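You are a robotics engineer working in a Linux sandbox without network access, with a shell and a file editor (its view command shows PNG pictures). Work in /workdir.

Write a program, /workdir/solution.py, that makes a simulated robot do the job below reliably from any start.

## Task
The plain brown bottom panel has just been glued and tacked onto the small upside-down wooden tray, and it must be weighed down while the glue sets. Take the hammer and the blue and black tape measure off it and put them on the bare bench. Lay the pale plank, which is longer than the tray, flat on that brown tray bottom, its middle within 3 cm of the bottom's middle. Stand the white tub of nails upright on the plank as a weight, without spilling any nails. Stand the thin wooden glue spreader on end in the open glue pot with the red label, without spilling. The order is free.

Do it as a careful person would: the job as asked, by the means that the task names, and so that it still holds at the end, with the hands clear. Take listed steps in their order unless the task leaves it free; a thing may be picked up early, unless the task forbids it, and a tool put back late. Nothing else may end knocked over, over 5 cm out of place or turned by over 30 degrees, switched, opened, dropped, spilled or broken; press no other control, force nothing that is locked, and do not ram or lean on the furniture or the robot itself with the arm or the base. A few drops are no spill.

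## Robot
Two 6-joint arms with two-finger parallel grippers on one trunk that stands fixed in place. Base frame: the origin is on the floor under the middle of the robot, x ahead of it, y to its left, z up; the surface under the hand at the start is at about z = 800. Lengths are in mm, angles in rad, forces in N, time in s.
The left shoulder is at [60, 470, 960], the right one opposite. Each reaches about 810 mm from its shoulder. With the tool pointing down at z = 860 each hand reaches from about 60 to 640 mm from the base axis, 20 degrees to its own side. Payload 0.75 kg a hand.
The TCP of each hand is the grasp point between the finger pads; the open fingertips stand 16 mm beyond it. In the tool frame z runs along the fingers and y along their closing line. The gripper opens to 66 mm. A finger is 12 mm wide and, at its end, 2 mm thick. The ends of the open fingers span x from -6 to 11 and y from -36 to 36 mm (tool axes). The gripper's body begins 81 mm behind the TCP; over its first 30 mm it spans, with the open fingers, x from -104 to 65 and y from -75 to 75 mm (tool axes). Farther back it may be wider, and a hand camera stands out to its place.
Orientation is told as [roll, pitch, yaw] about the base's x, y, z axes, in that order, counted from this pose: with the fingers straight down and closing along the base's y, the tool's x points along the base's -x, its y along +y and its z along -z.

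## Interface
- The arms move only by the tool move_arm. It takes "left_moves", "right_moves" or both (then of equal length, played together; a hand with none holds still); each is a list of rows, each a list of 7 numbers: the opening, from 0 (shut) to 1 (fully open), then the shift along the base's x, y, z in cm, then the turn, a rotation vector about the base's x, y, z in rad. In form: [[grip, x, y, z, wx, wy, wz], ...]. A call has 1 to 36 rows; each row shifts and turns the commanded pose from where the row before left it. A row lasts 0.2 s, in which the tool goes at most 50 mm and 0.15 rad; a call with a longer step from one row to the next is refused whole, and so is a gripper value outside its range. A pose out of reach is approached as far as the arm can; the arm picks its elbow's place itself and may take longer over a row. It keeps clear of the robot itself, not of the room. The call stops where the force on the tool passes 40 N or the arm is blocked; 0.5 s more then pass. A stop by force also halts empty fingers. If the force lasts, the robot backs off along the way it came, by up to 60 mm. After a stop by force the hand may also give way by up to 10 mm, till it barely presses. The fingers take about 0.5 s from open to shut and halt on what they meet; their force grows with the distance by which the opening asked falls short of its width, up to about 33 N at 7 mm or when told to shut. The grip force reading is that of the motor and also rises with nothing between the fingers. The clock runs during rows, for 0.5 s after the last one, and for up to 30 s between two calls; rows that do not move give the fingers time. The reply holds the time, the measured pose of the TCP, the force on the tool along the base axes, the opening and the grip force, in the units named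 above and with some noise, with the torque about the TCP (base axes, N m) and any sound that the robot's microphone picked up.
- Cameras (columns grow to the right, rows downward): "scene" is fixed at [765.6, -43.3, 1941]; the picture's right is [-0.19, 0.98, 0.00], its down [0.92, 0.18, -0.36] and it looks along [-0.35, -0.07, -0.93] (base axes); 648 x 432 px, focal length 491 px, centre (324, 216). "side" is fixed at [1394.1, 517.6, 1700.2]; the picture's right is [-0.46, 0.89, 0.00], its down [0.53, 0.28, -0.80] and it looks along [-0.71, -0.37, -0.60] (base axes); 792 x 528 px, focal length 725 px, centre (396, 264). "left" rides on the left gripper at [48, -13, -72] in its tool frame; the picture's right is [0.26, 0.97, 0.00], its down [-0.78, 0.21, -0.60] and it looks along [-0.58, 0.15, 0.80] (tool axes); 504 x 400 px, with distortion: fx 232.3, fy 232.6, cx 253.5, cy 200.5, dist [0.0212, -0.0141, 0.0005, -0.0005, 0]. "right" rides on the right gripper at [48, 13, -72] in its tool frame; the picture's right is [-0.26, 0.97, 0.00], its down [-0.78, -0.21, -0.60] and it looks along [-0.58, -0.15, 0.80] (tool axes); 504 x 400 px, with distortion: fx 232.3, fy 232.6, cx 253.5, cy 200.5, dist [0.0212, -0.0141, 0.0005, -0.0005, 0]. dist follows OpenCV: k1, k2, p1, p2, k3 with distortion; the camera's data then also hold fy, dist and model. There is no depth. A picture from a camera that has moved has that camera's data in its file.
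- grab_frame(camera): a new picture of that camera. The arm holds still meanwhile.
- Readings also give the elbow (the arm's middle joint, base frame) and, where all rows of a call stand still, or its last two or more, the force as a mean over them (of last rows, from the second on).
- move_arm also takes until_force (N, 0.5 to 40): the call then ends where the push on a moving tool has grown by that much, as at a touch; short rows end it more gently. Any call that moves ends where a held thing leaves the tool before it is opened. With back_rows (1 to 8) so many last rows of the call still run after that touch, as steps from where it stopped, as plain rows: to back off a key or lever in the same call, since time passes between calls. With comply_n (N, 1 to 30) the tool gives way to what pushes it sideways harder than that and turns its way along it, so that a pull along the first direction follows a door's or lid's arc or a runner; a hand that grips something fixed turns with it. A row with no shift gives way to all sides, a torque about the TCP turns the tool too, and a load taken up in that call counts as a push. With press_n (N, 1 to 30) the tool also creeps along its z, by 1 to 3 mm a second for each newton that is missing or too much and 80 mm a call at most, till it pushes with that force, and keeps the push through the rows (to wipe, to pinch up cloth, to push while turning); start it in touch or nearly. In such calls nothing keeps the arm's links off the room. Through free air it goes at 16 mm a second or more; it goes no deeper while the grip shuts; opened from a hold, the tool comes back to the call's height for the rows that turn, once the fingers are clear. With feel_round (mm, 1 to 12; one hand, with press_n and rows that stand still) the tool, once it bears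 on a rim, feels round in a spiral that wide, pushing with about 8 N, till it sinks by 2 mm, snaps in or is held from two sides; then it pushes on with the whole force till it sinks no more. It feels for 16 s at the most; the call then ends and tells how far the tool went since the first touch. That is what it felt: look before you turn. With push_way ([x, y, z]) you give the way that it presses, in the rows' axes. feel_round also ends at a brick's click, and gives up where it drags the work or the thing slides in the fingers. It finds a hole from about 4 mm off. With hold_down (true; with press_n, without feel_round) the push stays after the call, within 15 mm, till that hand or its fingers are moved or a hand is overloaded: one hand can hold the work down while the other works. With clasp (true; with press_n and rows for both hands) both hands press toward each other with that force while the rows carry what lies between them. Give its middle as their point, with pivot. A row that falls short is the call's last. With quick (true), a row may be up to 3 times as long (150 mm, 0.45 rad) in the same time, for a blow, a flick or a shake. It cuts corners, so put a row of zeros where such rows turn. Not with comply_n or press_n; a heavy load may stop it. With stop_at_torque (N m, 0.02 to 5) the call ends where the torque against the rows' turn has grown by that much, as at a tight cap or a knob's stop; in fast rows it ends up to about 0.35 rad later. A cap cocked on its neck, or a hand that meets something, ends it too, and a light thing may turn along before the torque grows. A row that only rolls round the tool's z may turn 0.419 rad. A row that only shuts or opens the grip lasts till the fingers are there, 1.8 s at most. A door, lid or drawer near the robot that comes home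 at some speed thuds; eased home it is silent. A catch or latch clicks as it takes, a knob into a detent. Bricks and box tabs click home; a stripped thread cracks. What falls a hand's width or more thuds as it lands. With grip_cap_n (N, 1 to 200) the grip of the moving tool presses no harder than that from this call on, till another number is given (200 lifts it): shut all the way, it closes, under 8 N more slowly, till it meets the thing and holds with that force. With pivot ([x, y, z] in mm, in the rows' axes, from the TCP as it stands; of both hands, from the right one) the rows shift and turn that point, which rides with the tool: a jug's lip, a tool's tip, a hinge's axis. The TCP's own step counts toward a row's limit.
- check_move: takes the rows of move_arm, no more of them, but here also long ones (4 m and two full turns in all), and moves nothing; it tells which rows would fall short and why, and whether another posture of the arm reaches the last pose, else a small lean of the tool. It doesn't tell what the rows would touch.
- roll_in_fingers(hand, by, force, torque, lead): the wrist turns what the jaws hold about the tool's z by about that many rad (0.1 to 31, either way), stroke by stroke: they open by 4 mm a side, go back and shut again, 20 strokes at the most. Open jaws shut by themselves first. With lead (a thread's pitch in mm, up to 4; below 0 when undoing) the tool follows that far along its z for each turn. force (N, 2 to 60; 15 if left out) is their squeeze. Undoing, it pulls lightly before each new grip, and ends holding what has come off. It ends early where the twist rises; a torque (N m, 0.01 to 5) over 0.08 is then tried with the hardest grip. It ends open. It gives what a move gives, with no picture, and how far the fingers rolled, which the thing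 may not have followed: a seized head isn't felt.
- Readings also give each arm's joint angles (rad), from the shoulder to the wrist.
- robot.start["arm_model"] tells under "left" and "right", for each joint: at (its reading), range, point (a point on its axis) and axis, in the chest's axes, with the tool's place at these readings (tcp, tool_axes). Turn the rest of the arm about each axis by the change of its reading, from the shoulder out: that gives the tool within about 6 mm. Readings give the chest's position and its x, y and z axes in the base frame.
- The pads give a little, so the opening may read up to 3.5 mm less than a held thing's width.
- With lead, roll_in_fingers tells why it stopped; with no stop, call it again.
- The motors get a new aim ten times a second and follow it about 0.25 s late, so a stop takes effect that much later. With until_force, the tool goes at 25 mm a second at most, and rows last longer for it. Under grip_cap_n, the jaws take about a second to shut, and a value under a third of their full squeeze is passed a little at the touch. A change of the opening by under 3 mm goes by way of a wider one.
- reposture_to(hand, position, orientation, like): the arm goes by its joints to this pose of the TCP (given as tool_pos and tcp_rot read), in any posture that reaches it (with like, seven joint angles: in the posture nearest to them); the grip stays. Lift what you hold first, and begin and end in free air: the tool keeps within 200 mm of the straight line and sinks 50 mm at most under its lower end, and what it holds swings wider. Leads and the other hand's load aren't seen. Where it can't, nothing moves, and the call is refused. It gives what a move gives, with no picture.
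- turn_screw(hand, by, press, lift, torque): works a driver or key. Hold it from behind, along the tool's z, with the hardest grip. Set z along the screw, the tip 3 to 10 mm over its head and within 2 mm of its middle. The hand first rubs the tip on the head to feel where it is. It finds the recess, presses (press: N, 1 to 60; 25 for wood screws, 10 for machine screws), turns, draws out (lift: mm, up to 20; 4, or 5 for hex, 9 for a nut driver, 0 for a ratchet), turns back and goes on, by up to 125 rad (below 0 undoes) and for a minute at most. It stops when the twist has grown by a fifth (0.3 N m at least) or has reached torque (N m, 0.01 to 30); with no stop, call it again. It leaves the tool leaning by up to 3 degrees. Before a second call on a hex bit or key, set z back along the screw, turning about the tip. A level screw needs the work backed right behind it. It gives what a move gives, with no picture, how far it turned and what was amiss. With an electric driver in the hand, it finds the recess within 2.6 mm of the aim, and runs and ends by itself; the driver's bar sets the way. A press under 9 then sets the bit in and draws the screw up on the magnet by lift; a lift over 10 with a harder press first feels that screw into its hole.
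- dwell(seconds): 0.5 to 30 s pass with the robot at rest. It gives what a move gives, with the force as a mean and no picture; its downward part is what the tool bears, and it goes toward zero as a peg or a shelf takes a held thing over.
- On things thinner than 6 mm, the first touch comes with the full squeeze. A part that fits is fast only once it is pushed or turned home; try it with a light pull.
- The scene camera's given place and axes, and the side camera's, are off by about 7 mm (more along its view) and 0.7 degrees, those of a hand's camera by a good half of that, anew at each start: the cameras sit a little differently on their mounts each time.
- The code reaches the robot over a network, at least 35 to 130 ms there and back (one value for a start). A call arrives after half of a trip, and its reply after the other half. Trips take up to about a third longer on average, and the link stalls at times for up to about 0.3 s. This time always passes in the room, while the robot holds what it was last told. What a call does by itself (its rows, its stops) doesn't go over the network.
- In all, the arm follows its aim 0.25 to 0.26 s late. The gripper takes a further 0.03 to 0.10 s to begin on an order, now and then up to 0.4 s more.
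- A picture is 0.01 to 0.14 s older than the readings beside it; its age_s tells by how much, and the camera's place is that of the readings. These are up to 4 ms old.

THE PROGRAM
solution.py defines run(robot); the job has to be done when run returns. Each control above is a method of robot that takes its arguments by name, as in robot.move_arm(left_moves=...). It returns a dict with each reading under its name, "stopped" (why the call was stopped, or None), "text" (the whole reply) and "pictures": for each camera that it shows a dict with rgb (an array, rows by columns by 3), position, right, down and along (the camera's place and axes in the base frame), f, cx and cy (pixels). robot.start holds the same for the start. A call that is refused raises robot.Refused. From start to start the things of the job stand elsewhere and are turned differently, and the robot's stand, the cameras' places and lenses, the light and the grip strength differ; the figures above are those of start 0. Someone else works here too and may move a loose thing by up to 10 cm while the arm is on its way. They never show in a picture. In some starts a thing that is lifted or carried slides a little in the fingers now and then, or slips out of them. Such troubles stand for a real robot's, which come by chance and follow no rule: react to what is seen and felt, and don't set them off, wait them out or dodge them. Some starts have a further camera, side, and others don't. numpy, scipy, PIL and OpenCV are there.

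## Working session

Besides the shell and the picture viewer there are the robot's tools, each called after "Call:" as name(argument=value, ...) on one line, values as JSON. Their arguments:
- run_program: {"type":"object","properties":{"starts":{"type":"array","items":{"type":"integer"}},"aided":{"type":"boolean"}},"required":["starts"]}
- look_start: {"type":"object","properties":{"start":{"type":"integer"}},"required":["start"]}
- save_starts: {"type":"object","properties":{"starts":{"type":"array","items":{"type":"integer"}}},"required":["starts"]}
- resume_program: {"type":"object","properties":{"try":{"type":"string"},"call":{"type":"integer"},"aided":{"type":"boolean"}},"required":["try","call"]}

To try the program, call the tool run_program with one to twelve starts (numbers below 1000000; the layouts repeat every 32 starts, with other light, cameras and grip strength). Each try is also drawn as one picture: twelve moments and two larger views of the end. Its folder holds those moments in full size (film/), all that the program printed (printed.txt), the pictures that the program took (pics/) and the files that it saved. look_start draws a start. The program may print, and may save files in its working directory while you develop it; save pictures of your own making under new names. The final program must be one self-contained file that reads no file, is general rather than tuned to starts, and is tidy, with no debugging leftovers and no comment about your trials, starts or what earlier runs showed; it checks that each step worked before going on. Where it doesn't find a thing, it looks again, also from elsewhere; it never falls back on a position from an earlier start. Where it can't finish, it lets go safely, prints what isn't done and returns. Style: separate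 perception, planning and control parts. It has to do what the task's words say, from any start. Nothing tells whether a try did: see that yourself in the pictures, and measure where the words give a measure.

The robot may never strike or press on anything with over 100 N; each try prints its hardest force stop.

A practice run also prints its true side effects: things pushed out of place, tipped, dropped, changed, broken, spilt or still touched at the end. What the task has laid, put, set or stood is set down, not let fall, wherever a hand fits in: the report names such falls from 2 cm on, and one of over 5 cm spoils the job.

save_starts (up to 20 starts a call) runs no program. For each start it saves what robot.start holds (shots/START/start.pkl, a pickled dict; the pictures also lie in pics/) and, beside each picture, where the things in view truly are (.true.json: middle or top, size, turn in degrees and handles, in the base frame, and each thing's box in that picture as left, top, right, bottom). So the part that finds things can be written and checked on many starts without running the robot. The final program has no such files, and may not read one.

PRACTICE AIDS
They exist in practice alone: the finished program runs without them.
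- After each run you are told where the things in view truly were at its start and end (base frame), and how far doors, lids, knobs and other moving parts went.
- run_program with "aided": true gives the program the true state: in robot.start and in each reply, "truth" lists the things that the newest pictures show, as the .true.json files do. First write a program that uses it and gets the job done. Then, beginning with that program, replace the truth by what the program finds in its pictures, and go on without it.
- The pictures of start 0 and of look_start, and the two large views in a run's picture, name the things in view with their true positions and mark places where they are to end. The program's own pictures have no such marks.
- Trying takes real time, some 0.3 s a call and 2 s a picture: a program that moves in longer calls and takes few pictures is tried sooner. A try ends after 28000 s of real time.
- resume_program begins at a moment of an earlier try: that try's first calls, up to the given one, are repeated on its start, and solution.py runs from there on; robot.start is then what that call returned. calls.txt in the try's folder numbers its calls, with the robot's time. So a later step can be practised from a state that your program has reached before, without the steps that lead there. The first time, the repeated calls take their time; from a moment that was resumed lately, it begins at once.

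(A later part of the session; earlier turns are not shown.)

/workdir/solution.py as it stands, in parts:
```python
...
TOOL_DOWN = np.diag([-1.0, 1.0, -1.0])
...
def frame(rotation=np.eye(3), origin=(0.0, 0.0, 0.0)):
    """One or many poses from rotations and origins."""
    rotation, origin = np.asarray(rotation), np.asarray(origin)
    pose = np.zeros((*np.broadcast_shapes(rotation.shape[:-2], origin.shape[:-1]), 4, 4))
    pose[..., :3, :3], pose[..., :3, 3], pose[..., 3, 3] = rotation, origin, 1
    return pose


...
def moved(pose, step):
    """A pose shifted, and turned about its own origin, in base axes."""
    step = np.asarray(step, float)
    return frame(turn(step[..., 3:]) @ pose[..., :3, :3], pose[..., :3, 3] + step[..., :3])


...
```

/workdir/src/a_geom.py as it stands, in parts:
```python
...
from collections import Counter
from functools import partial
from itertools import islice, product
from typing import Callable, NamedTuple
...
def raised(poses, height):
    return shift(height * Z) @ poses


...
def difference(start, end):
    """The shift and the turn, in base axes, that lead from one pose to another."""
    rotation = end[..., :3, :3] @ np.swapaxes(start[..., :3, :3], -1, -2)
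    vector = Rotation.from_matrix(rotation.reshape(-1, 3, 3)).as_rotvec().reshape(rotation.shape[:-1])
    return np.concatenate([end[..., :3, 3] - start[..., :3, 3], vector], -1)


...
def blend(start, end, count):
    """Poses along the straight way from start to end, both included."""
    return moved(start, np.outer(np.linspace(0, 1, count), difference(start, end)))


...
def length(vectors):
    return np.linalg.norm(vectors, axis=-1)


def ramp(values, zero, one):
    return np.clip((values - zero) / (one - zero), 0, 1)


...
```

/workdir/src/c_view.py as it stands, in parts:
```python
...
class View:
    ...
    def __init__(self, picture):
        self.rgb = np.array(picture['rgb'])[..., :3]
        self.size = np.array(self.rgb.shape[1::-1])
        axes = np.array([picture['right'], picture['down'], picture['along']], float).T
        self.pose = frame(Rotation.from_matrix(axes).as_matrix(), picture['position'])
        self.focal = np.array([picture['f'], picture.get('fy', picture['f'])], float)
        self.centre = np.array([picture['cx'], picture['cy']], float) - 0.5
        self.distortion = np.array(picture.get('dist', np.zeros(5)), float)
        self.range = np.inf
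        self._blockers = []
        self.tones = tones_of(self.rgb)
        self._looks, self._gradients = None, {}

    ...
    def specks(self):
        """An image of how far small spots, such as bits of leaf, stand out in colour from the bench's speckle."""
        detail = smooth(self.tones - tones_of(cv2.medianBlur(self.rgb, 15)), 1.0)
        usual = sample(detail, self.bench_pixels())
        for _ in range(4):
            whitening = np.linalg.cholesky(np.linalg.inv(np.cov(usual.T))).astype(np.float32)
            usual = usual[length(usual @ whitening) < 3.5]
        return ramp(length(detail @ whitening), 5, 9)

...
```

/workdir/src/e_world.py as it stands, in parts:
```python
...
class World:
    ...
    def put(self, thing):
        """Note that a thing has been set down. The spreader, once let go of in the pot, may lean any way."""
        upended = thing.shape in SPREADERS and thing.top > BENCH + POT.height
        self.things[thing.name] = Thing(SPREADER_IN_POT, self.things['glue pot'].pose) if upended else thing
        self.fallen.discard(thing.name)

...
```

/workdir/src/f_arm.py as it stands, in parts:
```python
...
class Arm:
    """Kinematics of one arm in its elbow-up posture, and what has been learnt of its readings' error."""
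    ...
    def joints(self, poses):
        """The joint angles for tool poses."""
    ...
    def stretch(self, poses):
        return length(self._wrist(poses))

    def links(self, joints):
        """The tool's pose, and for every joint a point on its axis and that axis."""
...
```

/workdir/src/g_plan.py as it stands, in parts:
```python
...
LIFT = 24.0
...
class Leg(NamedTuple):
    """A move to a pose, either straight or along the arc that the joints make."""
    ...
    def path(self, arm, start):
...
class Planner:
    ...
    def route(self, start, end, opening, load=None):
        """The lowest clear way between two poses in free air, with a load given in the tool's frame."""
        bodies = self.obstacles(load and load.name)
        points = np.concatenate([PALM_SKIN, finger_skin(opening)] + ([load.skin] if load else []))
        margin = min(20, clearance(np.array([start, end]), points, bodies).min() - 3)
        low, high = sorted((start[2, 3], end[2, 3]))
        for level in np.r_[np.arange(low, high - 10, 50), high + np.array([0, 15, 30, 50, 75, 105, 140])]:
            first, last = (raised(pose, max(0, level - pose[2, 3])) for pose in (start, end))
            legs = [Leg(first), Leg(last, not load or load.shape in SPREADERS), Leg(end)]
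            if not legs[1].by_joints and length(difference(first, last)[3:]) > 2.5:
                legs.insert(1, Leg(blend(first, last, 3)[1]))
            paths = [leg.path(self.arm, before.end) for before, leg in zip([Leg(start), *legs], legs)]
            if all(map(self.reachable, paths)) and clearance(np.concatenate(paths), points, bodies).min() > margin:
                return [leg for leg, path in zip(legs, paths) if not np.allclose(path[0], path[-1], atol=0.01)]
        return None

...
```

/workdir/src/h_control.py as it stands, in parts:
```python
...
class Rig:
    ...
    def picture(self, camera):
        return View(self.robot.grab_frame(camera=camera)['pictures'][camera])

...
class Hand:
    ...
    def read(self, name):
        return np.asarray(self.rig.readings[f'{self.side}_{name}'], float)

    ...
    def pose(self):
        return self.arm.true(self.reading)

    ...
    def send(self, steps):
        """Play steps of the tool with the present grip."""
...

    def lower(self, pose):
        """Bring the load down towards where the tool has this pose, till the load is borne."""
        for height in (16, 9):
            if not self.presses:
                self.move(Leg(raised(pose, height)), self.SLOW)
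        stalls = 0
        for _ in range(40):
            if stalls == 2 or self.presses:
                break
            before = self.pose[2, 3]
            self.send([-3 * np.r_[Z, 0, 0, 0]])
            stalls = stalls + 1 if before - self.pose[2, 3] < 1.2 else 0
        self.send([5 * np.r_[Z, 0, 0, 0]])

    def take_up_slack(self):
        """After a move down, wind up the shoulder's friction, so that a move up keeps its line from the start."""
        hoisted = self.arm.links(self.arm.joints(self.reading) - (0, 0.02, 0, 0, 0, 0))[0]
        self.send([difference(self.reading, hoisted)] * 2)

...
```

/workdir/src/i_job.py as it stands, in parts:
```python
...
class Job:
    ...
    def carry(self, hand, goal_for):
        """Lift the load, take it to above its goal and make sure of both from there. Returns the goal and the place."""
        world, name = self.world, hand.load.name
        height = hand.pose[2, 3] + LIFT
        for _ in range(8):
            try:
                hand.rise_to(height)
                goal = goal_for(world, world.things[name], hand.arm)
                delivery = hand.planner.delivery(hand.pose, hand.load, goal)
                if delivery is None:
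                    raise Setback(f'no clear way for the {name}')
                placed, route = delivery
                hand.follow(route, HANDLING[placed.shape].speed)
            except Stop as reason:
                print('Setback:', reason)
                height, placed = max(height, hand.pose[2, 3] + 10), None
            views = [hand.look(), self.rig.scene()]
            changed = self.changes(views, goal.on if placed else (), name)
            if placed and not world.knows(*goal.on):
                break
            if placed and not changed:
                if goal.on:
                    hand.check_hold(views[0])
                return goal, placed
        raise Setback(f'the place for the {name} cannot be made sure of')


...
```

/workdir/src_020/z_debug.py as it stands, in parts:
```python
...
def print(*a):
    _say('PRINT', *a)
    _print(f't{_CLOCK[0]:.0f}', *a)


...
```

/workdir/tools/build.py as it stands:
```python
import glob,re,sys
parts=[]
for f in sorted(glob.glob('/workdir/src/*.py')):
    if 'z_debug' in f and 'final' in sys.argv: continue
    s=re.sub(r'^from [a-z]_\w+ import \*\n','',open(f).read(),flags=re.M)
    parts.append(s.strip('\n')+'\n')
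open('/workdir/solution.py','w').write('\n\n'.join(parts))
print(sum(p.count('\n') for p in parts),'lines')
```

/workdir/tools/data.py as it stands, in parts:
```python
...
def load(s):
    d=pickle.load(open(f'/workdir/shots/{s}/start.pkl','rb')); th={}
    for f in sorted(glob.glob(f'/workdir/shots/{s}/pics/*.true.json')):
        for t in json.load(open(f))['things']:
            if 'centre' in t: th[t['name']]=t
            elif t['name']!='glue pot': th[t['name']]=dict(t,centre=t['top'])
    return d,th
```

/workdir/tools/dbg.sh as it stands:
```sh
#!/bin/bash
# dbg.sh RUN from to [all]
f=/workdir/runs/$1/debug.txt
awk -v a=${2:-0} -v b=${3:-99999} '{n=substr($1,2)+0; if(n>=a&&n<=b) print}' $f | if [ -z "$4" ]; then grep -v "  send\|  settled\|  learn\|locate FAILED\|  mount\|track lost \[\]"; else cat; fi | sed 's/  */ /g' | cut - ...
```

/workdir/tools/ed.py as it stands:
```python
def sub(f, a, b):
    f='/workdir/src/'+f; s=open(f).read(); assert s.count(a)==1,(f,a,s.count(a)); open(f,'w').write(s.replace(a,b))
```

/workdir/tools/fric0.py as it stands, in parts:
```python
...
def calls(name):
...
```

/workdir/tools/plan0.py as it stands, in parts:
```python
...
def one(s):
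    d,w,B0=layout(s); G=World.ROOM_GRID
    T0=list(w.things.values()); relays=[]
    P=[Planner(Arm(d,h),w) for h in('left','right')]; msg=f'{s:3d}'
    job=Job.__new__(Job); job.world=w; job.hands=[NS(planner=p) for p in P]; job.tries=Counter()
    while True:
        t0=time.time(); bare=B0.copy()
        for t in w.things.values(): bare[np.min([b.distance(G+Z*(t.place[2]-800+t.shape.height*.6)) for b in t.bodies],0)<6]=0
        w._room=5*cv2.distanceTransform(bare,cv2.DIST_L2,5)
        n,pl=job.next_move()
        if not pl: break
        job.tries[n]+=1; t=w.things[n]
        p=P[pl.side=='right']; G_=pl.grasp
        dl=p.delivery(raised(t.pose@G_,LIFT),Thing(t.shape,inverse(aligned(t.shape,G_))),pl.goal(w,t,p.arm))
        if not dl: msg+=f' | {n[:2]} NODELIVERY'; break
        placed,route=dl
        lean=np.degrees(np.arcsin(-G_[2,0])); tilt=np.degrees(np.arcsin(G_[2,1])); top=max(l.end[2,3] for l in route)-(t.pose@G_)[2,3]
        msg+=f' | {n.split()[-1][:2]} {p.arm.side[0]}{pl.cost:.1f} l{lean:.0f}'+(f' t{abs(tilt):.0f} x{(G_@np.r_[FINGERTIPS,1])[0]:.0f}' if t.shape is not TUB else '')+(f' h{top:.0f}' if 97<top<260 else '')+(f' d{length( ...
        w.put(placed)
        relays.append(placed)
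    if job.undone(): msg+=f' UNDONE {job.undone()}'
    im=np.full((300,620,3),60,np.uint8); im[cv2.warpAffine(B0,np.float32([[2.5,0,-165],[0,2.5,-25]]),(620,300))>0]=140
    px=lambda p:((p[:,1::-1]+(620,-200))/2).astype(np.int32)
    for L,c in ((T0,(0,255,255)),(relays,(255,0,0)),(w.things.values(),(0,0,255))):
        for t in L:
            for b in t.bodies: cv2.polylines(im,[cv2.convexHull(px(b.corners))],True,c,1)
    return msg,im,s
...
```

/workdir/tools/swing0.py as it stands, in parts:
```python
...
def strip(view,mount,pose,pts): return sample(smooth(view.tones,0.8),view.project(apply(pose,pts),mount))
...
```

```bash
cd /workdir/tools && export OMP_NUM_THREADS=1 && python3 - <<'E'
from ed import sub
sub('c_view.py', "ramp(length(detail @ whitening), 5, 9)", "ramp(length(detail @ whitening), 4, 8)")
sub('c_view.py', "self.rgb = np.array(picture['rgb'])[..., :3]", "self.rgb = np.asarray(picture['rgb'], np.uint8)[..., :3].copy()")
sub('g_plan.py', """            if not legs[1].by_joints and length(difference(first, last)[3:]) > 2.5:
                legs.insert(1, Leg(blend(first, last, 3)[1]))
""", """            if not legs[1].by_joints and length(difference(first, last)[3:]) > 2.95:
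                break
""")
E
cat > fric2.py <<'E'
from fric0 import *
for name,side,a,b in (('027_start161','right',76,112),('027_start175','right',313,336),('027_start186','left',76,92)):
  print(name)
  for x in calls(name):
    if x['side']==side and a<=x['i']<=b:
        A=x['arm']; print(x['i'],len(x['qc'])-1,'d',difference(x['path'][0],x['path'][-1])[:3].round(),'dq',(1000*(x['qc'][-1]-x['qc'][0])).round()[:3],'lag',(1000*(x['qc'][-1]-x['q1'])).round()[:5],'at',A.links(x['q1'])[0][:3,3].round(),'st',A.stretch(x['path'][-1]).round(),A.stretch(A.links(x['q1'])[0]).round(),'F',x['F'].round(),(x['stopped'] or '')[8:17])
E
python3 fric2.py | sed 's/  */ /g'
```

```text
027_start161
76 10 d [-1. 1. 52.] dq [ -0. -56. -69.] lag [ -1. -58. -16. 13. -6.] at [575. -5. 876.] st 584.0 583.0 F [ -1. -2. -11.] 
77 5 d [ 3. 2. 13.] dq [ 0. -30. 41.] lag [ -1. -87. 15. -31. -41.] at [575. -3. 875.] st 581.0 582.0 F [-7. -8. -2.] in row 4 
80 9 d [-0. 1. 42.] dq [ -0. -39. -68.] lag [ 1. -43. -2. -2. -2.] at [573. -5. 887.] st 587.0 587.0 F [ -2. -3. -11.] 
81 30 d [-115. -166. 7.] dq [ 81. -255. 526.] lag [ 74. -293. 490. -194. 638.] at [567. -10. 878.] st 528.0 584.0 F [-17. -19. -3.] in row 4 
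84 8 d [-0. 1. 39.] dq [ -0. -30. -74.] lag [ 1. -35. 10. 0. 2.] at [567. -10. 897.] st 590.0 591.0 F [ -7. -9. -10.] 
85 2 d [-0. -0. -8.] dq [ 1. -18. 70.] lag [ 2. -48. 20. -10. -4.] at [567. -10. 884.] st 585.0 586.0 F [24. 30. -7.] 
86 1 d [0. 0. 6.] dq [ 1. -10. 5.] lag [ 3. -57. 24. -17. -4.] at [567. -10. 884.] st 584.0 586.0 F [ -7. -10. -2.] in row 1 
89 8 d [-0. 1. 38.] dq [ -0. -24. -82.] lag [ -1. -33. 0. 0. -2.] at [566. -10. 900.] st 592.0 592.0 F [-2. -2. -8.] 
90 19 d [-158. -228. 7.] dq [ -37. -941. 1683.] lag [ -37. -962. 1607. -944. -444.] at [560. -16. 880.] st 299.0 587.0 F [-16. -18. -5.] in row 3 
93 8 d [-0. 1. 42.] dq [ -0. -22. -99.] lag [ -0. -35. 30. 3. -12.] at [561. -14. 909.] st 594.0 595.0 F [-10. -13. -9.] 
94 5 d [ -1. -1. -15.] dq [ -0. -24. 101.] lag [ -1. -48. 48. -6. -26.] at [559. -15. 891.] st 587.0 590.0 F [20. 25. -4.] 
95 19 d [-151. -223. 7.] dq [ -37. -882. 1629.] lag [ -38. -916. 1603. -1047. -459.] at [554. -20. 875.] st 292.0 585.0 F [-19. -22. -4.] in row 3 
98 9 d [-0. 1. 47.] dq [ -0. -26. -106.] lag [ -0. -41. 37. -2. -18.] at [554. -19. 907.] st 592.0 594.0 F [-11. -14. -9.] 
99 2 d [ -1. -1. -13.] dq [ 0. -29. 104.] lag [ 1. -56. 47. -17. -24.] at [553. -19. 887.] st 585.0 588.0 F [22. 27. -5.] 
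100 2 d [ 1. -0. 8.] dq [ 1. -15. 9.] lag [ 1. -64. 37. -22. -19.] at [552. -20. 886.] st 584.0 587.0 F [-17. -21. -3.] in row 2 
103 8 d [-0. 1. 37.] dq [ -0. -15. -96.] lag [ 0. -28. 14. -4. -6.] at [552. -19. 909.] st 593.0 594.0 F [-2. -4. -7.] 
104 2 d [ 0. -1. -14.] dq [ 0. -20. 91.] lag [ 0. -39. 44. -18. -27.] at [552. -19. 897.] st 587.0 590.0 F [14. 18. -2.] 
105 18 d [-144. -219. 7.] dq [ -34. -874. 1631.] lag [ -33. -890. 1559. -1051. -471.] at [546. -28. 874.] st 294.0 582.0 F [-20. -25. -3.] in row 4 
108 9 d [-0. 1. 49.] dq [ -0. -29. -109.] lag [ -0. -46. 40. 0. -19.] at [547. -26. 907.] st 590.0 593.0 F [-12. -16. -8.] 
109 2 d [ -1. -1. -11.] dq [ -0. -33. 105.] lag [ -0. -65. 36. -10. -21.] at [543. -28. 881.] st 582.0 585.0 F [24. 31. -6.] 
110 5 d [ 3. 1. 15.] dq [ -0. -17. -7.] lag [ -0. -70. 39. -13. -21.] at [546. -27. 893.] st 583.0 586.0 F [22. 28. -6.] 
111 17 d [-138. -211. 6.] dq [ -33. -857. 1564.] lag [ 4. -10. 21. -43. 4.] at [ 412. -236. 932.] st 296.0 301.0 F [ 8. 13. -10.] 
112 6 d [ -4. -1. -32.] dq [ 8. 83. 21.] lag [ 9. 32. 9. -15. 12.] at [ 408. -238. 914.] st 290.0 293.0 F [ 2. -1. 3.] 
027_start175
313 2 d [0. 0. 0.] dq [0. 0. 0.] lag [ -3. -4. 0. 24. -19.] at [474. 66. 841.] st 567.0 567.0 F [-11. -16. 4.] 
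314 10 d [ 0. -0. 51.] dq [ 0. -58. -62.] lag [ -3. -60. -12. 19. -9.] at [471. 61. 850.] st 573.0 572.0 F [ -2. -2. -11.] 
315 5 d [ 4. 5. 15.] dq [ -0. -24. 19.] lag [ -4. -65. 17. 16. -27.] at [476. 69. 871.] st 571.0 573.0 F [20. 30. -6.] 
316 2 d [-2. -4. -6.] dq [ -1. -11. 39.] lag [ -6. -64. 15. 17. -26.] at [473. 66. 865.] st 567.0 569.0 F [20. 32. -7.] 
317 13 d [ 1. -0. 73.] dq [ 1. -33. -182.] lag [ -5. -67. 24. 15. -32.] at [477. 68. 938.] st 584.0 586.0 F [ -3. -7. -11.] 
318 28 d [ 101. -244. 1.] dq [-355. -347. 610.] lag [-353. -402. 609. -179. -214.] at [479. 64. 937.] st 509.0 584.0 F [-13. -20. -5.] in row 3 
321 8 d [ 0. -0. 37.] dq [ 0. 10. -143.] lag [-2. -9. 23. -3. -8.] at [479. 66. 977.] st 594.0 596.0 F [-22. -32. -10.] 
322 7 d [ -0. -2. -30.] dq [ -2. -16. 128.] lag [ -4. -25. 29. -5. -11.] at [478. 65. 938.] st 585.0 588.0 F [12. 18. 3.] 
323 2 d [ 1. -2. 9.] dq [ -2. -19. 11.] lag [ -6. -43. 37. -9. -20.] at [477. 64. 936.] st 585.0 587.0 F [17. 27. 1.] 
324 1 d [ 0. -0. 1.] dq [ 0. 0. -3.] lag [ -5. -41. 29. -7. -13.] at [478. 63. 937.] st 585.0 587.0 F [15. 22. -0.] 
325 28 d [ 100. -238. 2.] dq [-354. -340. 609.] lag [-354. -368. 597. -182. -215.] at [480. 57. 931.] st 510.0 584.0 F [-19. -29. -6.] in row 4 
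328 9 d [ 0. -0. 43.] dq [ 0. 13. -170.] lag [ -1. -13. 29. -7. -13.] at [480. 59. 976.] st 595.0 597.0 F [-20. -31. -10.] 
329 7 d [ -0. -2. -28.] dq [ -1. -22. 138.] lag [ -2. -35. 38. -10. -20.] at [479. 58. 935.] st 586.0 589.0 F [14. 21. 2.] 
330 2 d [ 0. -1. 12.] dq [ -1. -25. 14.] lag [ -3. -57. 25. -4. -9.] at [479. 57. 929.] st 585.0 587.0 F [-2. -5. -2.] in row 2 
333 9 d [ 0. -0. 45.] dq [ 0. 28. -204.] lag [ 0. 3. 5. -0. -4.] at [480. 56. 978.] st 599.0 600.0 F [-19. -29. -8.] 
334 7 d [ -0. 0. -31.] dq [ -0. -21. 141.] lag [ 0. -24. 17. -3. -10.] at [480. 57. 933.] st 592.0 593.0 F [15. 22. 2.] 
335 2 d [-0. -1. 14.] dq [ -0. -27. 12.] lag [ -0. -42. 6. -1. -6.] at [479. 55. 931.] st 591.0 591.0 F [-12. -19. -6.] in row 2 
027_start186
76 5 d [ 15. -4. -12.] dq [ 18. 61. -72.] lag [ -1. 21. -43. -7. 23.] at [529. 8. 882.] st 552.0 547.0 F [-11. 13. 4.] 
77 2 d [ 7. -2. -8.] dq [ 9. 32. -36.] lag [ 0. 19. -43. -9. 22.] at [536. 6. 874.] st 556.0 551.0 F [-15. 18. 2.] 
78 1 d [ 4. -1. -3.] dq [ 6. 17. -22.] lag [ 0. 18. -41. -7. 21.] at [540. 6. 870.] st 559.0 554.0 F [-15. 18. 3.] 
81 2 d [0. 0. 0.] dq [0. 0. 0.] lag [ -4. 18. -40. -3. 25.] at [542. 6. 870.] st 559.0 554.0 F [-7. 7. 4.] 
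82 9 d [-1. -0. 51.] dq [ 0. -61. -57.] lag [ -5. -41. -41. 9. 23.] at [539. 9. 880.] st 565.0 561.0 F [ -1. 1. -12.] 
83 5 d [ 3. -3. 14.] dq [ -1. -27. 30.] lag [ -5. -69. -24. 21. 1.] at [541. 8. 880.] st 562.0 559.0 F [-8. 11. -2.] in row 5 
86 8 d [-0. -0. 41.] dq [ 0. -47. -51.] lag [ 1. -44. 15. 1. -12.] at [540. 8. 896.] st 565.0 567.0 F [ -2. 5. -11.] 
87 19 d [-169. 248. -5.] dq [ -26. -824. 1394.] lag [ -23. -854. 1345. 588. -157.] at [533. 14. 884.] st 293.0 560.0 F [-15. 20. -2.] in row 4 
90 8 d [-0. -0. 37.] dq [ 0. -40. -50.] lag [ -1. -40. 11. -1. -6.] at [533. 15. 898.] st 565.0 566.0 F [-8. 10. -9.] 
91 18 d [-162. 241. -4.] dq [ -28. -811. 1390.] lag [ -1. -20. 18. 15. -10.] at [373. 253. 913.] st 295.0 299.0 F [ 11. -12. -10.] 
92 5 d [ -2. 3. -20.] dq [ 6. 43. 24.] lag [ 5. 23. 12. 18. -19.] at [370. 256. 908.] st 288.0 291.0 F [-1. 1. -0.] 
```

```bash
cd /workdir/tools && python3 - <<'E'
from ed import sub
sub('h_control.py', '''    def lower(self, pose):''', '''    def draw_in(self):
        """Bend a stretched arm, first at the shoulder and then at the elbow.

        When both move at once, their friction may read as a force that stops the arm.
        """
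        if self.arm.stretch(self.reading) > Arm.EASY_STRETCH:
            changes = np.r_[np.linspace((0, 0), (-0.15, 0), 8), np.linspace((-0.13, 0), (-0.1, 0), 2),
                            np.linspace((-0.1, 0.02), (-0.1, 0.2), 10)]
            wrists = self.arm.links(self.arm.joints(self.reading) + np.pad(changes, ((0, 0), (1, 3))))[1][:, 3]
            self.send(np.pad(np.diff(wrists, axis=0), ((0, 0), (0, 3))))
            self.take_up_slack()

    def lower(self, pose):''')
sub('i_job.py', '''                height, placed = max(height, hand.pose[2, 3] + 10), None
''', '''                height, placed = max(height, hand.pose[2, 3] + 10), None
                with suppress(Stop):
                    hand.draw_in()
''')
sub('a_geom.py', "from functools import partial\n", "from contextlib import suppress\nfrom functools import partial\n")
E
cd /workdir && python3 tools/build.py
```

```text
2078 lines
```

Call:
run_program(starts=[161,175,186,166], aided=true)

```text
start 161: the program ran to its end; ended at 585 s after 285 calls; force stops 4, the hardest at 40 N; side effects: none; picture: runs/028_start161/film.png
truly, at the start (base frame, mm): tape measure middle [535.0, -100.0, 885.0], turned 90.0 degrees; concrete bench top [930.0, 10.0, 800.0], turned 90.0 degrees; hammer middle [610.0, -88.0, 863.0], turned 90.0 degrees; plank middle [319.0, -13.0, 810.0], turned 90.0 degrees; tray bottom middle [585.0, -40.0, 849.0], turned 90.0 degrees; nail tub middle [622.0, 215.0, 827.0], turned 72.0 degrees; glue spreader middle [420.0, 425.0, 805.0], turned 144.0 degrees; sanding block middle [310.0, -620.0, 815.0], turned 98.0 degrees; tray frame middle [480.0, -685.0, 823.0], turned 94.0 degrees; glue pot middle [418.0, 250.0, 858.0], turned 18.0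 degrees; long slat middle [445.0, -960.0, 806.0], turned 88.0 degrees; short slat middle [300.0, -1000.0, 806.0], turned 86.0 degrees; dry leaf middle [655.0, -622.0, 803.0], turned 33.0 degrees; short slat middle [370.0, -1005.0, 806.0], turned 93.0 degrees; long slat middle [520.0, -965.0, 806.0], turned 92.0 degrees; dry leaf middle [691.0, -558.0, 805.0], turned -61.0 degrees
truly, at the end (base frame, mm): tape measure middle [538.0, -295.0, 833.0], turned 90.0 degrees; hammer middle [422.0, -334.0, 811.0], turned 87.0 degrees; plank middle [586.0, -42.0, 862.0], turned 76.0 degrees; tray bottom middle [585.0, -40.0, 849.0], turned 90.0 degrees; nail tub middle [586.0, -43.0, 899.0], turned 24.0 degrees; glue spreader middle [430.0, 267.0, 905.0], turned 48.0 degrees; glue pot top [418.0, 250.0, 804.0], turned 18.0 degrees; timber block middle [350.0, 750.0, 822.0], turned 95.0 degrees; sanding block middle [310.0, -620.0, 815.0], turned 98.0 degrees; short slat middle [300.0, -1000.0, 806.0], turned 86.0 degrees
t204 Setback: the right arm stopped in row 4 (right hand): the force on the tool passed its limit at 40 N (the readings are from after the stop); the commanded pose is now the measured one
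t212 Setback: the right arm stopped in row 3 (right hand): the force on the tool passed its limit at 40 N (the readings are from after the stop); the commanded pose is now the measured one
t289 Not where it was: plank
t585 cpu 248 calls 286

start 175: the program ran to its end; ended at 572 s after 282 calls; force stops 1, the hardest at 40 N; side effects: none; picture: runs/028_start175/film.png
truly, at the start (base frame, mm): tape measure middle [511.0, -176.0, 885.0], turned 90.0 degrees; concrete bench top [980.0, 60.0, 800.0], turned 90.0 degrees; hammer middle [586.0, -164.0, 863.0], turned 90.0 degrees; plank middle [330.0, -156.0, 810.0], turned 90.0 degrees; tray bottom middle [560.0, -116.0, 849.0], turned 90.0 degrees; nail tub middle [609.0, 106.0, 827.0], turned -152.0 degrees; glue spreader middle [506.0, 379.0, 805.0], turned -89.0 degrees; glue pot top [335.0, 197.0, 804.0], turned -116.0 degrees; glue pot middle [335.0, 197.0, 858.0], turned -116.0 degrees; sanding block middle [360.0, -570.0, 815.0], turned 98.0 degrees; tray frame middle [530.0, -635.0, 823.0], turned 94.0 degrees; short slat middle [350.0, -950.0, 806.0], turned 86.0 degrees; short slat middle [420.0, -955.0, 806.0], turned 93.0 degrees; long slat middle [495.0, -910.0, 806.0], turned 88.0 degrees; tray frame middle [560.0, -116.0, 823.0], turned 90.0 degrees; long slat middle [570.0, -915.0, 806.0], turned 92.0 degrees
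truly, at the end (base frame, mm): tape measure middle [542.0, -367.0, 833.0], turned 91.0 degrees; concrete bench top [980.0, 60.0, 800.0], turned 90.0 degrees; hammer middle [409.0, -372.0, 811.0], turned 60.0 degrees; plank middle [550.0, -117.0, 862.0], turned -78.0 degrees; tray bottom middle [560.0, -116.0, 849.0], turned 90.0 degrees; nail tub middle [552.0, -117.0, 899.0], turned 163.0 degrees; glue spreader middle [344.0, 211.0, 898.0], turned 55.0 degrees; glue pot top [335.0, 197.0, 804.0], turned -116.0 degrees; timber block middle [400.0, 800.0, 822.0], turned 95.0 degrees; short slat middle [350.0, -950.0, 806.0], turned 86.0 degrees; sanding block middle [360.0, -570.0, 815.0], turned 98.0 degrees
t308 Setback: the right arm stopped in row 15 (right hand): the force on the tool passed its limit at 40 N (the readings are from after the stop); the commanded pose is now the measured one
t572 cpu 239 calls 283

start 186: the program ran to its end; ended at 461 s after 226 calls; force stops 2, the hardest at 40 N; side effects: none; picture: runs/028_start186/film.png
truly, at the start (base frame, mm): tape measure middle [510.0, -107.0, 885.0], turned 90.0 degrees; concrete bench top [980.0, 60.0, 800.0], turned 90.0 degrees; hammer middle [585.0, -95.0, 863.0], turned 90.0 degrees; plank middle [405.0, -178.0, 810.0], turned 90.0 degrees; tray bottom middle [560.0, -47.0, 849.0], turned 90.0 degrees; nail tub middle [605.0, 185.0, 827.0], turned -105.0 degrees; glue spreader middle [412.0, 475.0, 805.0], turned -137.0 degrees; glue pot top [405.0, 328.0, 804.0], turned -18.0 degrees; sanding block middle [360.0, -570.0, 815.0], turned 98.0 degrees; tray frame middle [530.0, -635.0, 823.0], turned 94.0 degrees; glue pot middle [405.0, 328.0, 858.0], turned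 -18.0 degrees; short slat middle [350.0, -950.0, 806.0], turned 86.0 degrees; long slat middle [495.0, -910.0, 806.0], turned 88.0 degrees; short slat middle [420.0, -955.0, 806.0], turned 93.0 degrees; long slat middle [570.0, -915.0, 806.0], turned 92.0 degrees; tray frame middle [560.0, -47.0, 823.0], turned 90.0 degrees
truly, at the end (base frame, mm): tape measure middle [581.0, -359.0, 833.0], turned 75.0 degrees; hammer middle [429.0, 156.0, 811.0], turned 94.0 degrees; plank middle [550.0, -46.0, 862.0], turned 104.0 degrees; tray bottom middle [560.0, -47.0, 849.0], turned 90.0 degrees; nail tub middle [556.0, -50.0, 899.0], turned -129.0 degrees; glue spreader middle [416.0, 316.0, 898.0], turned -44.0 degrees; glue pot top [405.0, 328.0, 804.0], turned -17.0 degrees; timber block middle [400.0, 800.0, 822.0], turned 95.0 degrees; short slat middle [350.0, -950.0, 806.0], turned 86.0 degrees; sanding block middle [360.0, -570.0, 815.0], turned 98.0 degrees
t202 Setback: the left arm stopped in row 5 (left hand): the force on the tool passed its limit at 40 N (the readings are from after the stop); the commanded pose is now the measured one
t461 cpu 219 calls 227

start 166: the program ran to its end; ended at 577 s after 285 calls; force stops 0; side effects: none; picture: runs/028_start166/film.png
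truly, at the start (base frame, mm): tape measure middle [510.0, -221.0, 885.0], turned 90.0 degrees; concrete bench top [980.0, 60.0, 800.0], turned 90.0 degrees; hammer middle [585.0, -209.0, 863.0], turned 90.0 degrees; plank middle [433.0, -201.0, 810.0], turned 90.0 degrees; tray bottom middle [560.0, -161.0, 849.0], turned 90.0 degrees; nail tub middle [611.0, 125.0, 827.0], turned 60.0 degrees; glue spreader middle [458.0, 330.0, 805.0], turned -46.0 degrees; glue pot top [455.0, 156.0, 804.0], turned 88.0 degrees; glue pot middle [455.0, 156.0, 858.0], turned 88.0 degrees; tray frame middle [560.0, -161.0, 823.0], turned 90.0 degrees; twig middle [722.0, 140.0, 801.0], turned 29.0 degrees
truly, at the end (base frame, mm): tape measure middle [341.0, -359.0, 833.0], turned 90.0 degrees; concrete bench top [980.0, 60.0, 800.0], turned 90.0 degrees; hammer middle [587.0, -456.0, 811.0], turned 156.0 degrees; plank middle [560.0, -162.0, 862.0], turned 90.0 degrees; tray bottom middle [560.0, -161.0, 849.0], turned 90.0 degrees; nail tub middle [563.0, -163.0, 899.0], turned 10.0 degrees; glue spreader middle [438.0, 145.0, 906.0], turned -141.0 degrees; glue pot top [455.0, 156.0, 804.0], turned 88.0 degrees; short slat middle [350.0, -950.0, 806.0], turned 86.0 degrees; sanding block middle [360.0, -570.0, 815.0], turned 98.0 degrees
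t495 Setback: the fingers missed the glue spreader
t577 cpu 231 calls 286
```

```bash
cd /workdir/tools && export OMP_NUM_THREADS=1 && cat > fric2.py <<'E'
from fric0 import *
for name in sys.argv[1:]:
  print(name); C=calls(name); S=[k for k,x in enumerate(C) if x['stopped'] and 'force' in x['stopped']]
  for k,x in enumerate(C):
    if any(-1<=k-s<=3 for s in S):
        A=x['arm']; print(x['i'],len(x['qc'])-1,'d',difference(x['path'][0],x['path'][-1])[:3].round(),'dq',(1000*(x['qc'][-1]-x['qc'][0])).round()[1:3],'did',(1000*(x['q1']-x['q0'])).round()[1:3],'lag',(1000*(x['qc'][-1]-x['q1'])).round()[1:5],'at',A.links(x['q1'])[0][:3,3].round(),'st',A.stretch(A.links(x['q1'])[0]).round(),'F',x['F'].round(),(x['stopped'] or '')[8:17])
E
python3 fric2.py 028_start161 028_start175 028_start186 | sed 's/  */ /g'; W=250 ./dbg.sh 028_start166 222 256 | grep -v "change"
```

```text
028_start161
77 10 d [-1. 1. 52.] dq [-55. -70.] did [ 5. -77.] lag [-56. -16. 11. -8.] at [574. -4. 878.] st 582.0 F [ 1. 1. -12.] 
78 5 d [ 2. 2. 12.] dq [-32. 49.] did [-3. 19.] lag [-85. 14. -36. -42.] at [574. -4. 875.] st 581.0 F [-11. -14. -2.] in row 4 
79 19 d [-13. -16. -1.] dq [-100. 200.] did [ -4. -36.] lag [ -96. 236. -141. -179.] at [566. -13. 877.] st 584.0 F [2. 4. 1.] in row 7 
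82 8 d [-0. 1. 40.] dq [-30. -80.] did [ 6. -71.] lag [-36. -8. 4. 9.] at [564. -14. 891.] st 589.0 F [ -6. -8. -10.] 
83 19 d [-155. -225. 7.] dq [-927. 1673.] did [-25. 71.] lag [ -938. 1594. -1055. -468.] at [559. -18. 883.] st 584.0 F [-20. -23. -3.] in row 3 
84 19 d [-12. -15. -2.] dq [-100. 200.] did [ -5. -22.] lag [ -95. 222. -85. -187.] at [549. -30. 884.] st 586.0 F [0. 0. 0.] in row 7 
87 8 d [-0. 1. 36.] dq [-16. -91.] did [ 11. -105.] lag [-27. 15. 1. -2.] at [549. -28. 908.] st 593.0 F [-15. -19. -8.] 
88 5 d [ -0. -1. -15.] dq [-18. 88.] did [-8. 76.] lag [-37. 27. -11. -14.] at [548. -30. 889.] st 588.0 F [ 8. 10. -3.] 
89 19 d [-156. -216. 6.] dq [-825. 1578.] did [-857. 1594.] lag [ -5. 11. -14. -7.] at [ 394. -246. 912.] st 306.0 F [ 10. 10. -11.] 
028_start175
129 36 d [67. 6. -2.] dq [ 30. -55.] did [ 71. -107.] lag [-37. 31. 20. -28.] at [ 482. -126. 900.] st 593.0 F [ 1. 1. -1.] 
130 34 d [67. 6. 0.] dq [-97. 186.] did [-5. 65.] lag [-129. 152. -1. -316.] at [ 507. -124. 883.] st 589.0 F [ 3. 1. -1.] in row 15
131 19 d [-15. -8. -3.] dq [-100. 200.] did [-86. 196.] lag [-14. 4. -2. -10.] at [ 490. -133. 874.] st 572.0 F [18. 11. -1.] 
132 2 d [ 3. 2. 22.] dq [-38. -4.] did [-14. 3.] lag [-37. -2. 1. -8.] at [ 491. -133. 881.] st 572.0 F [18. 11. -6.] 
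135 7 d [ 0. 0. 34.] dq [-12. -90.] did [ -7. -101.] lag [-42. 8. 1. -9.] at [ 494. -131. 915.] st 581.0 F [ -3. -2. -10.] 
028_start186
80 9 d [-0. -1. 51.] dq [-61. -58.] did [ -3. -61.] lag [-42. -38. 5. 19.] at [540. 12. 882.] st 560.0 F [ -2. 2. -12.] 
81 5 d [ 2. -3. 11.] dq [-27. 36.] did [-2. 23.] lag [-67. -25. 22. -3.] at [541. 11. 879.] st 557.0 F [-8. 11. -3.] in row 5 
82 19 d [-17. 21. -2.] dq [-100. 200.] did [-22. -19.] lag [ -78. 219. 159. -190.] at [531. 22. 885.] st 559.0 F [-4. 3. -0.] in row 8 
85 7 d [-0. -0. 34.] dq [-35. -49.] did [ -2. -34.] lag [-33. -15. -2. 14.] at [529. 24. 893.] st 563.0 F [ -3. 4. -11.] 
86 18 d [-158. 234. -4.] dq [-800. 1385.] did [-822. 1354.] lag [-10. 16. 12. -6.] at [375. 255. 915.] st 299.0 F [ 11. -12. -10.] 
87 5 d [ -5. 3. -26.] dq [56. 34.] did [10. 41.] lag [ 35. 9. 15. -15.] at [370. 258. 903.] st 288.0 F [ 0. -0. 5.] 
[225 t482] track lost ['glue spreader'] ['tray [ 546. -158. 826.] 90', 'plank [ 546. -158. 862.] 90', 'nail tub [ 549. -159. 899.] -45', 'tape meas [ 325. -353. 833.] 84', 'hammer [ 574. -449. 812.] -24', 'glue pot [442. 159. 858.] 0', 'glue spre [44
[230 t487] track lost ['glue spreader'] ['tray [ 546. -158. 826.] 90', 'plank [ 546. -158. 862.] 90', 'nail tub [ 549. -159. 899.] -45', 'tape meas [ 325. -353. 833.] 84', 'hammer [ 574. -449. 812.] -24', 'glue pot [442. 159. 858.] 0', 'glue spre [44
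[235 t495] PRINT Setback: the fingers missed the glue spreader
[241 t508] PLAN glue spreader pot_goal ('left', 3.5, 'tips', array([-42. , 0. , 2.5]), 'z', array([ 0., 0., -10.]), 'direct', True)
```

```bash
cd /workdir/tools && export OMP_NUM_THREADS=1 && cat > ratchet_mk.py <<'E'
from fric0 import *
import subprocess
name,call,side=sys.argv[1],int(sys.argv[2]),sys.argv[3]
x=[x for x in calls(name) if x['i']==call][0]; L,S=pickle.load(open(f'/workdir/runs/{name}/log.pkl','rb')); st=L[0][2]
subprocess.run('cd /workdir && python3 tools/build.py final',shell=True)
start={k:(st[k] if k!='arm_model' else st[k]) for k in ('arm_model','chest axes','chest position')}
open('/workdir/solution.py','a').write(f'''
def run(robot):
    np.set_printoptions(suppress=True,precision=1)
    side={side!r}; arm=Arm({json.loads(json.dumps(start,default=lambda a:np.asarray(a).tolist()))!r},side); cmd=np.array({x['path'][-1].tolist()!r}); r=robot.start
    rd=lambda r: frame(Rotation.from_euler('xyz', r[side+'_tcp_rot']).as_matrix() @ TOOL_DOWN, r[side+'_tool_pos'])
    for k in range(5):
        for change in {sys.argv[4]}:
            q=arm.joints(rd(r)); way=np.linspace(arm.joints(cmd),q+np.r_[0,change,0,0,0],8); way[:,0]=way[0,0]
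            steps=np.pad(np.diff(arm.links(way)[1][:,3],axis=0),((0,0),(0,3)))
            r=robot.move_arm(**{{side+'_moves':[[0,*map(float,s[:3]/10),0,0,0] for s in steps]}})
            cmd=rd(r) if r['stopped'] else moved(cmd,steps.sum(0))
            print(change,'did',(1000*(arm.joints(rd(r))-q))[1:3].round(),'z',r[side+'_tool_pos'][2],'st',arm.stretch(rd(r)).round(),'F',r[side+'_contact_force'],(r['stopped'] or '')[:17])
''')
E
python3 ratchet_mk.py 028_start161 77 right "((-0.14,-0.045),(-0.01,0.14))"; grep -n "^ *7[5-9]" ../runs/028_start161/calls.txt | cut -c1-150
```

```text
1967 lines
75:75 198.8 s grab_frame
76:76 200.3 s move_arm
77:77 203.0 s move_arm
78:78 204.3 s move_arm
79:79 206.3 s move_arm
```

Call:
resume_program(try="028_start161", call=77, aided=true)

```text
start 161: the program ran to its end; ended at 224 s after 10 calls; force stops 2, the hardest at 40 N; side effects: hammer is still touched; picture: runs/029_start161/film.png
truly, at the start (base frame, mm): tape measure middle [535.0, -100.0, 885.0], turned 90.0 degrees; concrete bench top [930.0, 10.0, 800.0], turned 90.0 degrees; hammer middle [610.0, -88.0, 863.0], turned 90.0 degrees; plank middle [319.0, -13.0, 810.0], turned 90.0 degrees; tray bottom middle [585.0, -40.0, 849.0], turned 90.0 degrees; nail tub middle [622.0, 215.0, 827.0], turned 72.0 degrees; glue spreader middle [420.0, 425.0, 805.0], turned 144.0 degrees; sanding block middle [310.0, -620.0, 815.0], turned 98.0 degrees; tray frame middle [480.0, -685.0, 823.0], turned 94.0 degrees; glue pot middle [418.0, 250.0, 858.0], turned 18.0 degrees; long slat middle [445.0, -960.0, 806.0], turned 88.0 degrees; short slat middle [300.0, -1000.0, 806.0], turned 86.0 degrees; dry leaf middle [655.0, -622.0, 803.0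], turned 33.0 degrees; short slat middle [370.0, -1005.0, 806.0], turned 93.0 degrees; long slat middle [520.0, -965.0, 806.0], turned 92.0 degrees; dry leaf middle [691.0, -558.0, 805.0], turned -61.0 degrees
truly, at the end (base frame, mm): tape measure middle [538.0, -295.0, 833.0], turned 90.0 degrees; concrete bench top [930.0, 10.0, 800.0], turned 90.0 degrees; hammer middle [573.0, -148.0, 949.0], turned 101.0 degrees; plank middle [319.0, -13.0, 810.0], turned 90.0 degrees; tray bottom middle [585.0, -40.0, 849.0], turned 90.0 degrees; nail tub middle [622.0, 215.0, 827.0], turned 72.0 degrees; glue spreader middle [420.0, 425.0, 805.0], turned 144.0 degrees; nail middle [516.0, -41.0, 840.0], turned 90.0 degrees; tray frame middle [585.0, -40.0, 823.0], turned 90.0 degrees; nail middle [516.0, 53.0, 842.0], turned 90.0 degrees; glue pot middle [418.0, 250.0, 858.0], turned 18.0 degrees; timber block middle [350.0, 750.0, 822.0], turned 95.0 degrees; dry leaf middle [618.0, -430.0, 805.0], turned 26.0 degrees; pencil middle [750.0, -400.0, 805.0], turned 90.0 degrees
(-0.14, -0.045) did [ -3. -24.] z 880.1 st 585.0 F [-6.2, -7.4, -0.5] stopped in row 7 
(-0.01, 0.14) did [-31. 126.] z 866.8 st 574.0 F [15.4, 20.2, 9.3] 
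(-0.14, -0.045) did [-17. -48.] z 874.7 st 578.0 F [-0.6, -0.2, -1.3] stopped in row 7 
(-0.01, 0.14) did [-42. 128.] z 868.0 st 565.0 F [16.3, 19.9, 12.9] 
(-0.14, -0.045) did [-90. -44.] z 921.1 st 570.0 F [0.9, 1.4, -12.4] 
(-0.01, 0.14) did [ -7. 138.] z 887.7 st 555.0 F [6.1, 8.4, 0.1] 
(-0.14, -0.045) did [-84. -58.] z 947.6 st 561.0 F [1.5, 1.1, -12.1] 
(-0.01, 0.14) did [ -4. 133.] z 913.6 st 545.0 F [5.8, 8.2, -0.1] 
(-0.14, -0.045) did [-85. -63.] z 974.2 st 553.0 F [1.9, 1.1, -12.3] 
(-0.01, 0.14) did [ -4. 128.] z 941.6 st 536.0 F [6.2, 7.3, 1.0]
```

```bash
cd /workdir/tools && export OMP_NUM_THREADS=1 && python3 - <<'E'
import re
from ed import sub
s=open('/workdir/src/h_control.py').read(); a=s.index('    def draw_in(self):'); b=s.index('    def lower(self, pose):'); open('/workdir/src/h_control.py','w').write(s[:a]+s[b:])
sub('i_job.py', '''                with suppress(Stop):
                    hand.draw_in()
''', '')
sub('i_job.py', "for _ in range(8):", "for _ in range(12):")
sub('a_geom.py', "from contextlib import suppress\n", "")
s=open('plan0.py').read()
s=s.replace("        w.put(placed)\n","        P_=[raised(t.pose@G_,LIFT)]+[l.end for l in route]; ST=p.arm.stretch(np.concatenate([l.path(p.arm,a) for l,a in zip(route,P_)]+[np.array(P_)])); msg+=f' S{ST[0]:.0f}/{ST.max():.0f}/{p.arm.stretch(P_[-1]):.0f}' if ST.max()>555 else ''\n        w.put(placed)\n")
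open('plan0.py','w').write(s)
E
timeout 570 python3 plan0.py > /tmp/plan_c.txt; python3 - <<'E'
for l in open('/tmp/plan_c.txt'):
    p=l.strip().split(' | '); q=[x for x in p[1:] if ' S' in x]
    if q: print(p[0],' | '.join(q))
E
```

```text
0 ha l6.3 l-20 t0 x0 d255 S565/565/495 | pl l4.0 l-27 t11 x0 19s S499/570/570 | sp l2.0 l20 t0 x-42 S537/577/299
1 ha r12.0 l52 t0 x0 d313 S570/572/284 | pl r6.7 l-28 t0 x-45 18s S406/576/576 | tu r1.2 l-27 S457/558/558
2 ha r3.2 l-20 t0 x26 d249 S554/558/305
3 ha r5.9 l34 t6 x26 d264 S563/566/327 | pl r2.4 l-28 t0 x0 h151 S487/580/561
4 ha r5.0 l-28 t6 x26 d265 S569/572/340 | pl r1.8 l-28 t0 x0 S435/567/567 | tu l1.5 l-27 S467/560/560
5 ha l5.9 l28 t0 x0 d358 S557/564/259 | pl r3.3 l-28 t0 x-15 S344/569/566 | sp l1.1 l30 t0 x-42 S539/575/362
6 ha r6.1 l-20 t0 x0 d312 S560/560/479 | tu l1.8 l19 h99 14s S549/566/543 | sp l2.8 l-0 t0 x-42 S464/564/428
8 ha r3.2 l-28 t0 x26 d266 S562/562/338 | pl r1.5 l20 t0 x0 S282/556/556
9 ha r9.0 l40 t0 x0 d277 S562/564/377 | pl r2.4 l-28 t0 x0 S381/560/560
10 ha r3.0 l-28 t0 x26 d282 S558/558/342
11 ha l6.6 l40 t0 x0 h99 d283 S554/571/474 | pl r3.2 l-28 t0 x0 S371/562/562 | tu l1.4 l27 S450/562/562
12 pl r0.9 l-20 t0 x0 S359/559/559 | tu l3.5 l39 S452/571/571
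13 ha r3.6 l-28 t0 x26 d185 S558/558/412 | pl r2.6 l-20 t0 x0 S296/556/556 | tu l2.1 l19 h99 S554/571/455 | sp l1.2 l30 t0 x-42 9s S522/559/542
14 ha r5.7 l-20 t0 x26 d260 S560/560/377
15 ha r4.8 l-28 t0 x0 d250 S569/572/388 | pl r5.6 l-28 t8 x0 21s S515/587/561 | tu l1.6 l-10 h99 14s S553/571/526 | sp l1.1 l20 t0 x-42 S497/562/301
16 ha r6.8 l34 t6 x26 d266 S578/581/346 | pl r2.9 l-28 t0 x0 S447/568/568
17 ha r5.4 l-28 t0 x26 d294 S563/564/547 | tu l2.8 l33 S415/574/574
18 ha r3.9 l-28 t0 x26 d248 S565/568/350
19 tu r3.6 l39 S557/569/461
20 ha r4.1 l-28 t0 x26 d260 S564/564/330 | pl r1.5 l-20 t0 x0 S370/569/569 | tu l2.4 l33 S478/570/570
21 ha r6.0 l34 t6 x26 d268 S569/569/340 | pl r3.0 l-28 t0 x0 S362/569/569 | tu l1.4 l-19 S261/563/563
22 pl r0.8 l20 t0 x0 h151 S364/572/550 | tu l0.9 l-19 h146 S266/563/546
23 ha r7.8 l34 t0 x0 d238 S563/563/522 | pl r2.4 l-28 t4 x0 S344/572/572 | tu r0.2 l-0 S547/565/549
24 ha r5.9 l34 t6 x26 d277 S562/565/353 | pl r1.7 l-28 t0 x0 h151 S469/580/560
25 ha r5.8 l-20 t0 x26 d386 S556/556/380 | sp l2.2 l10 t0 x-42 S533/575/425
26 ha l7.7 l46 t0 x0 d295 S557/557/285 | pl r8.0 l-27 t11 x0 11s S365/583/583 | tu l3.4 l39 S472/573/573
27 ha r3.5 l-28 t0 x26 d261 S567/570/342 | pl r0.8 l-20 t0 x0 S400/557/557 | tu l3.7 l39 S463/574/574
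28 ha r7.1 l-28 t0 x26 d248 S571/571/473 | pl r1.9 l28 t4 x0 S315/558/555 | tu l1.6 l10 h99 9s S517/572/554
29 ha r5.6 l34 t6 x26 d271 S562/565/334 | pl r1.6 l-28 t0 x0 S508/571/571 | tu l1.3 l-27 S444/556/556
30 ha r5.7 l-20 t0 x26 d281 S564/568/547
```

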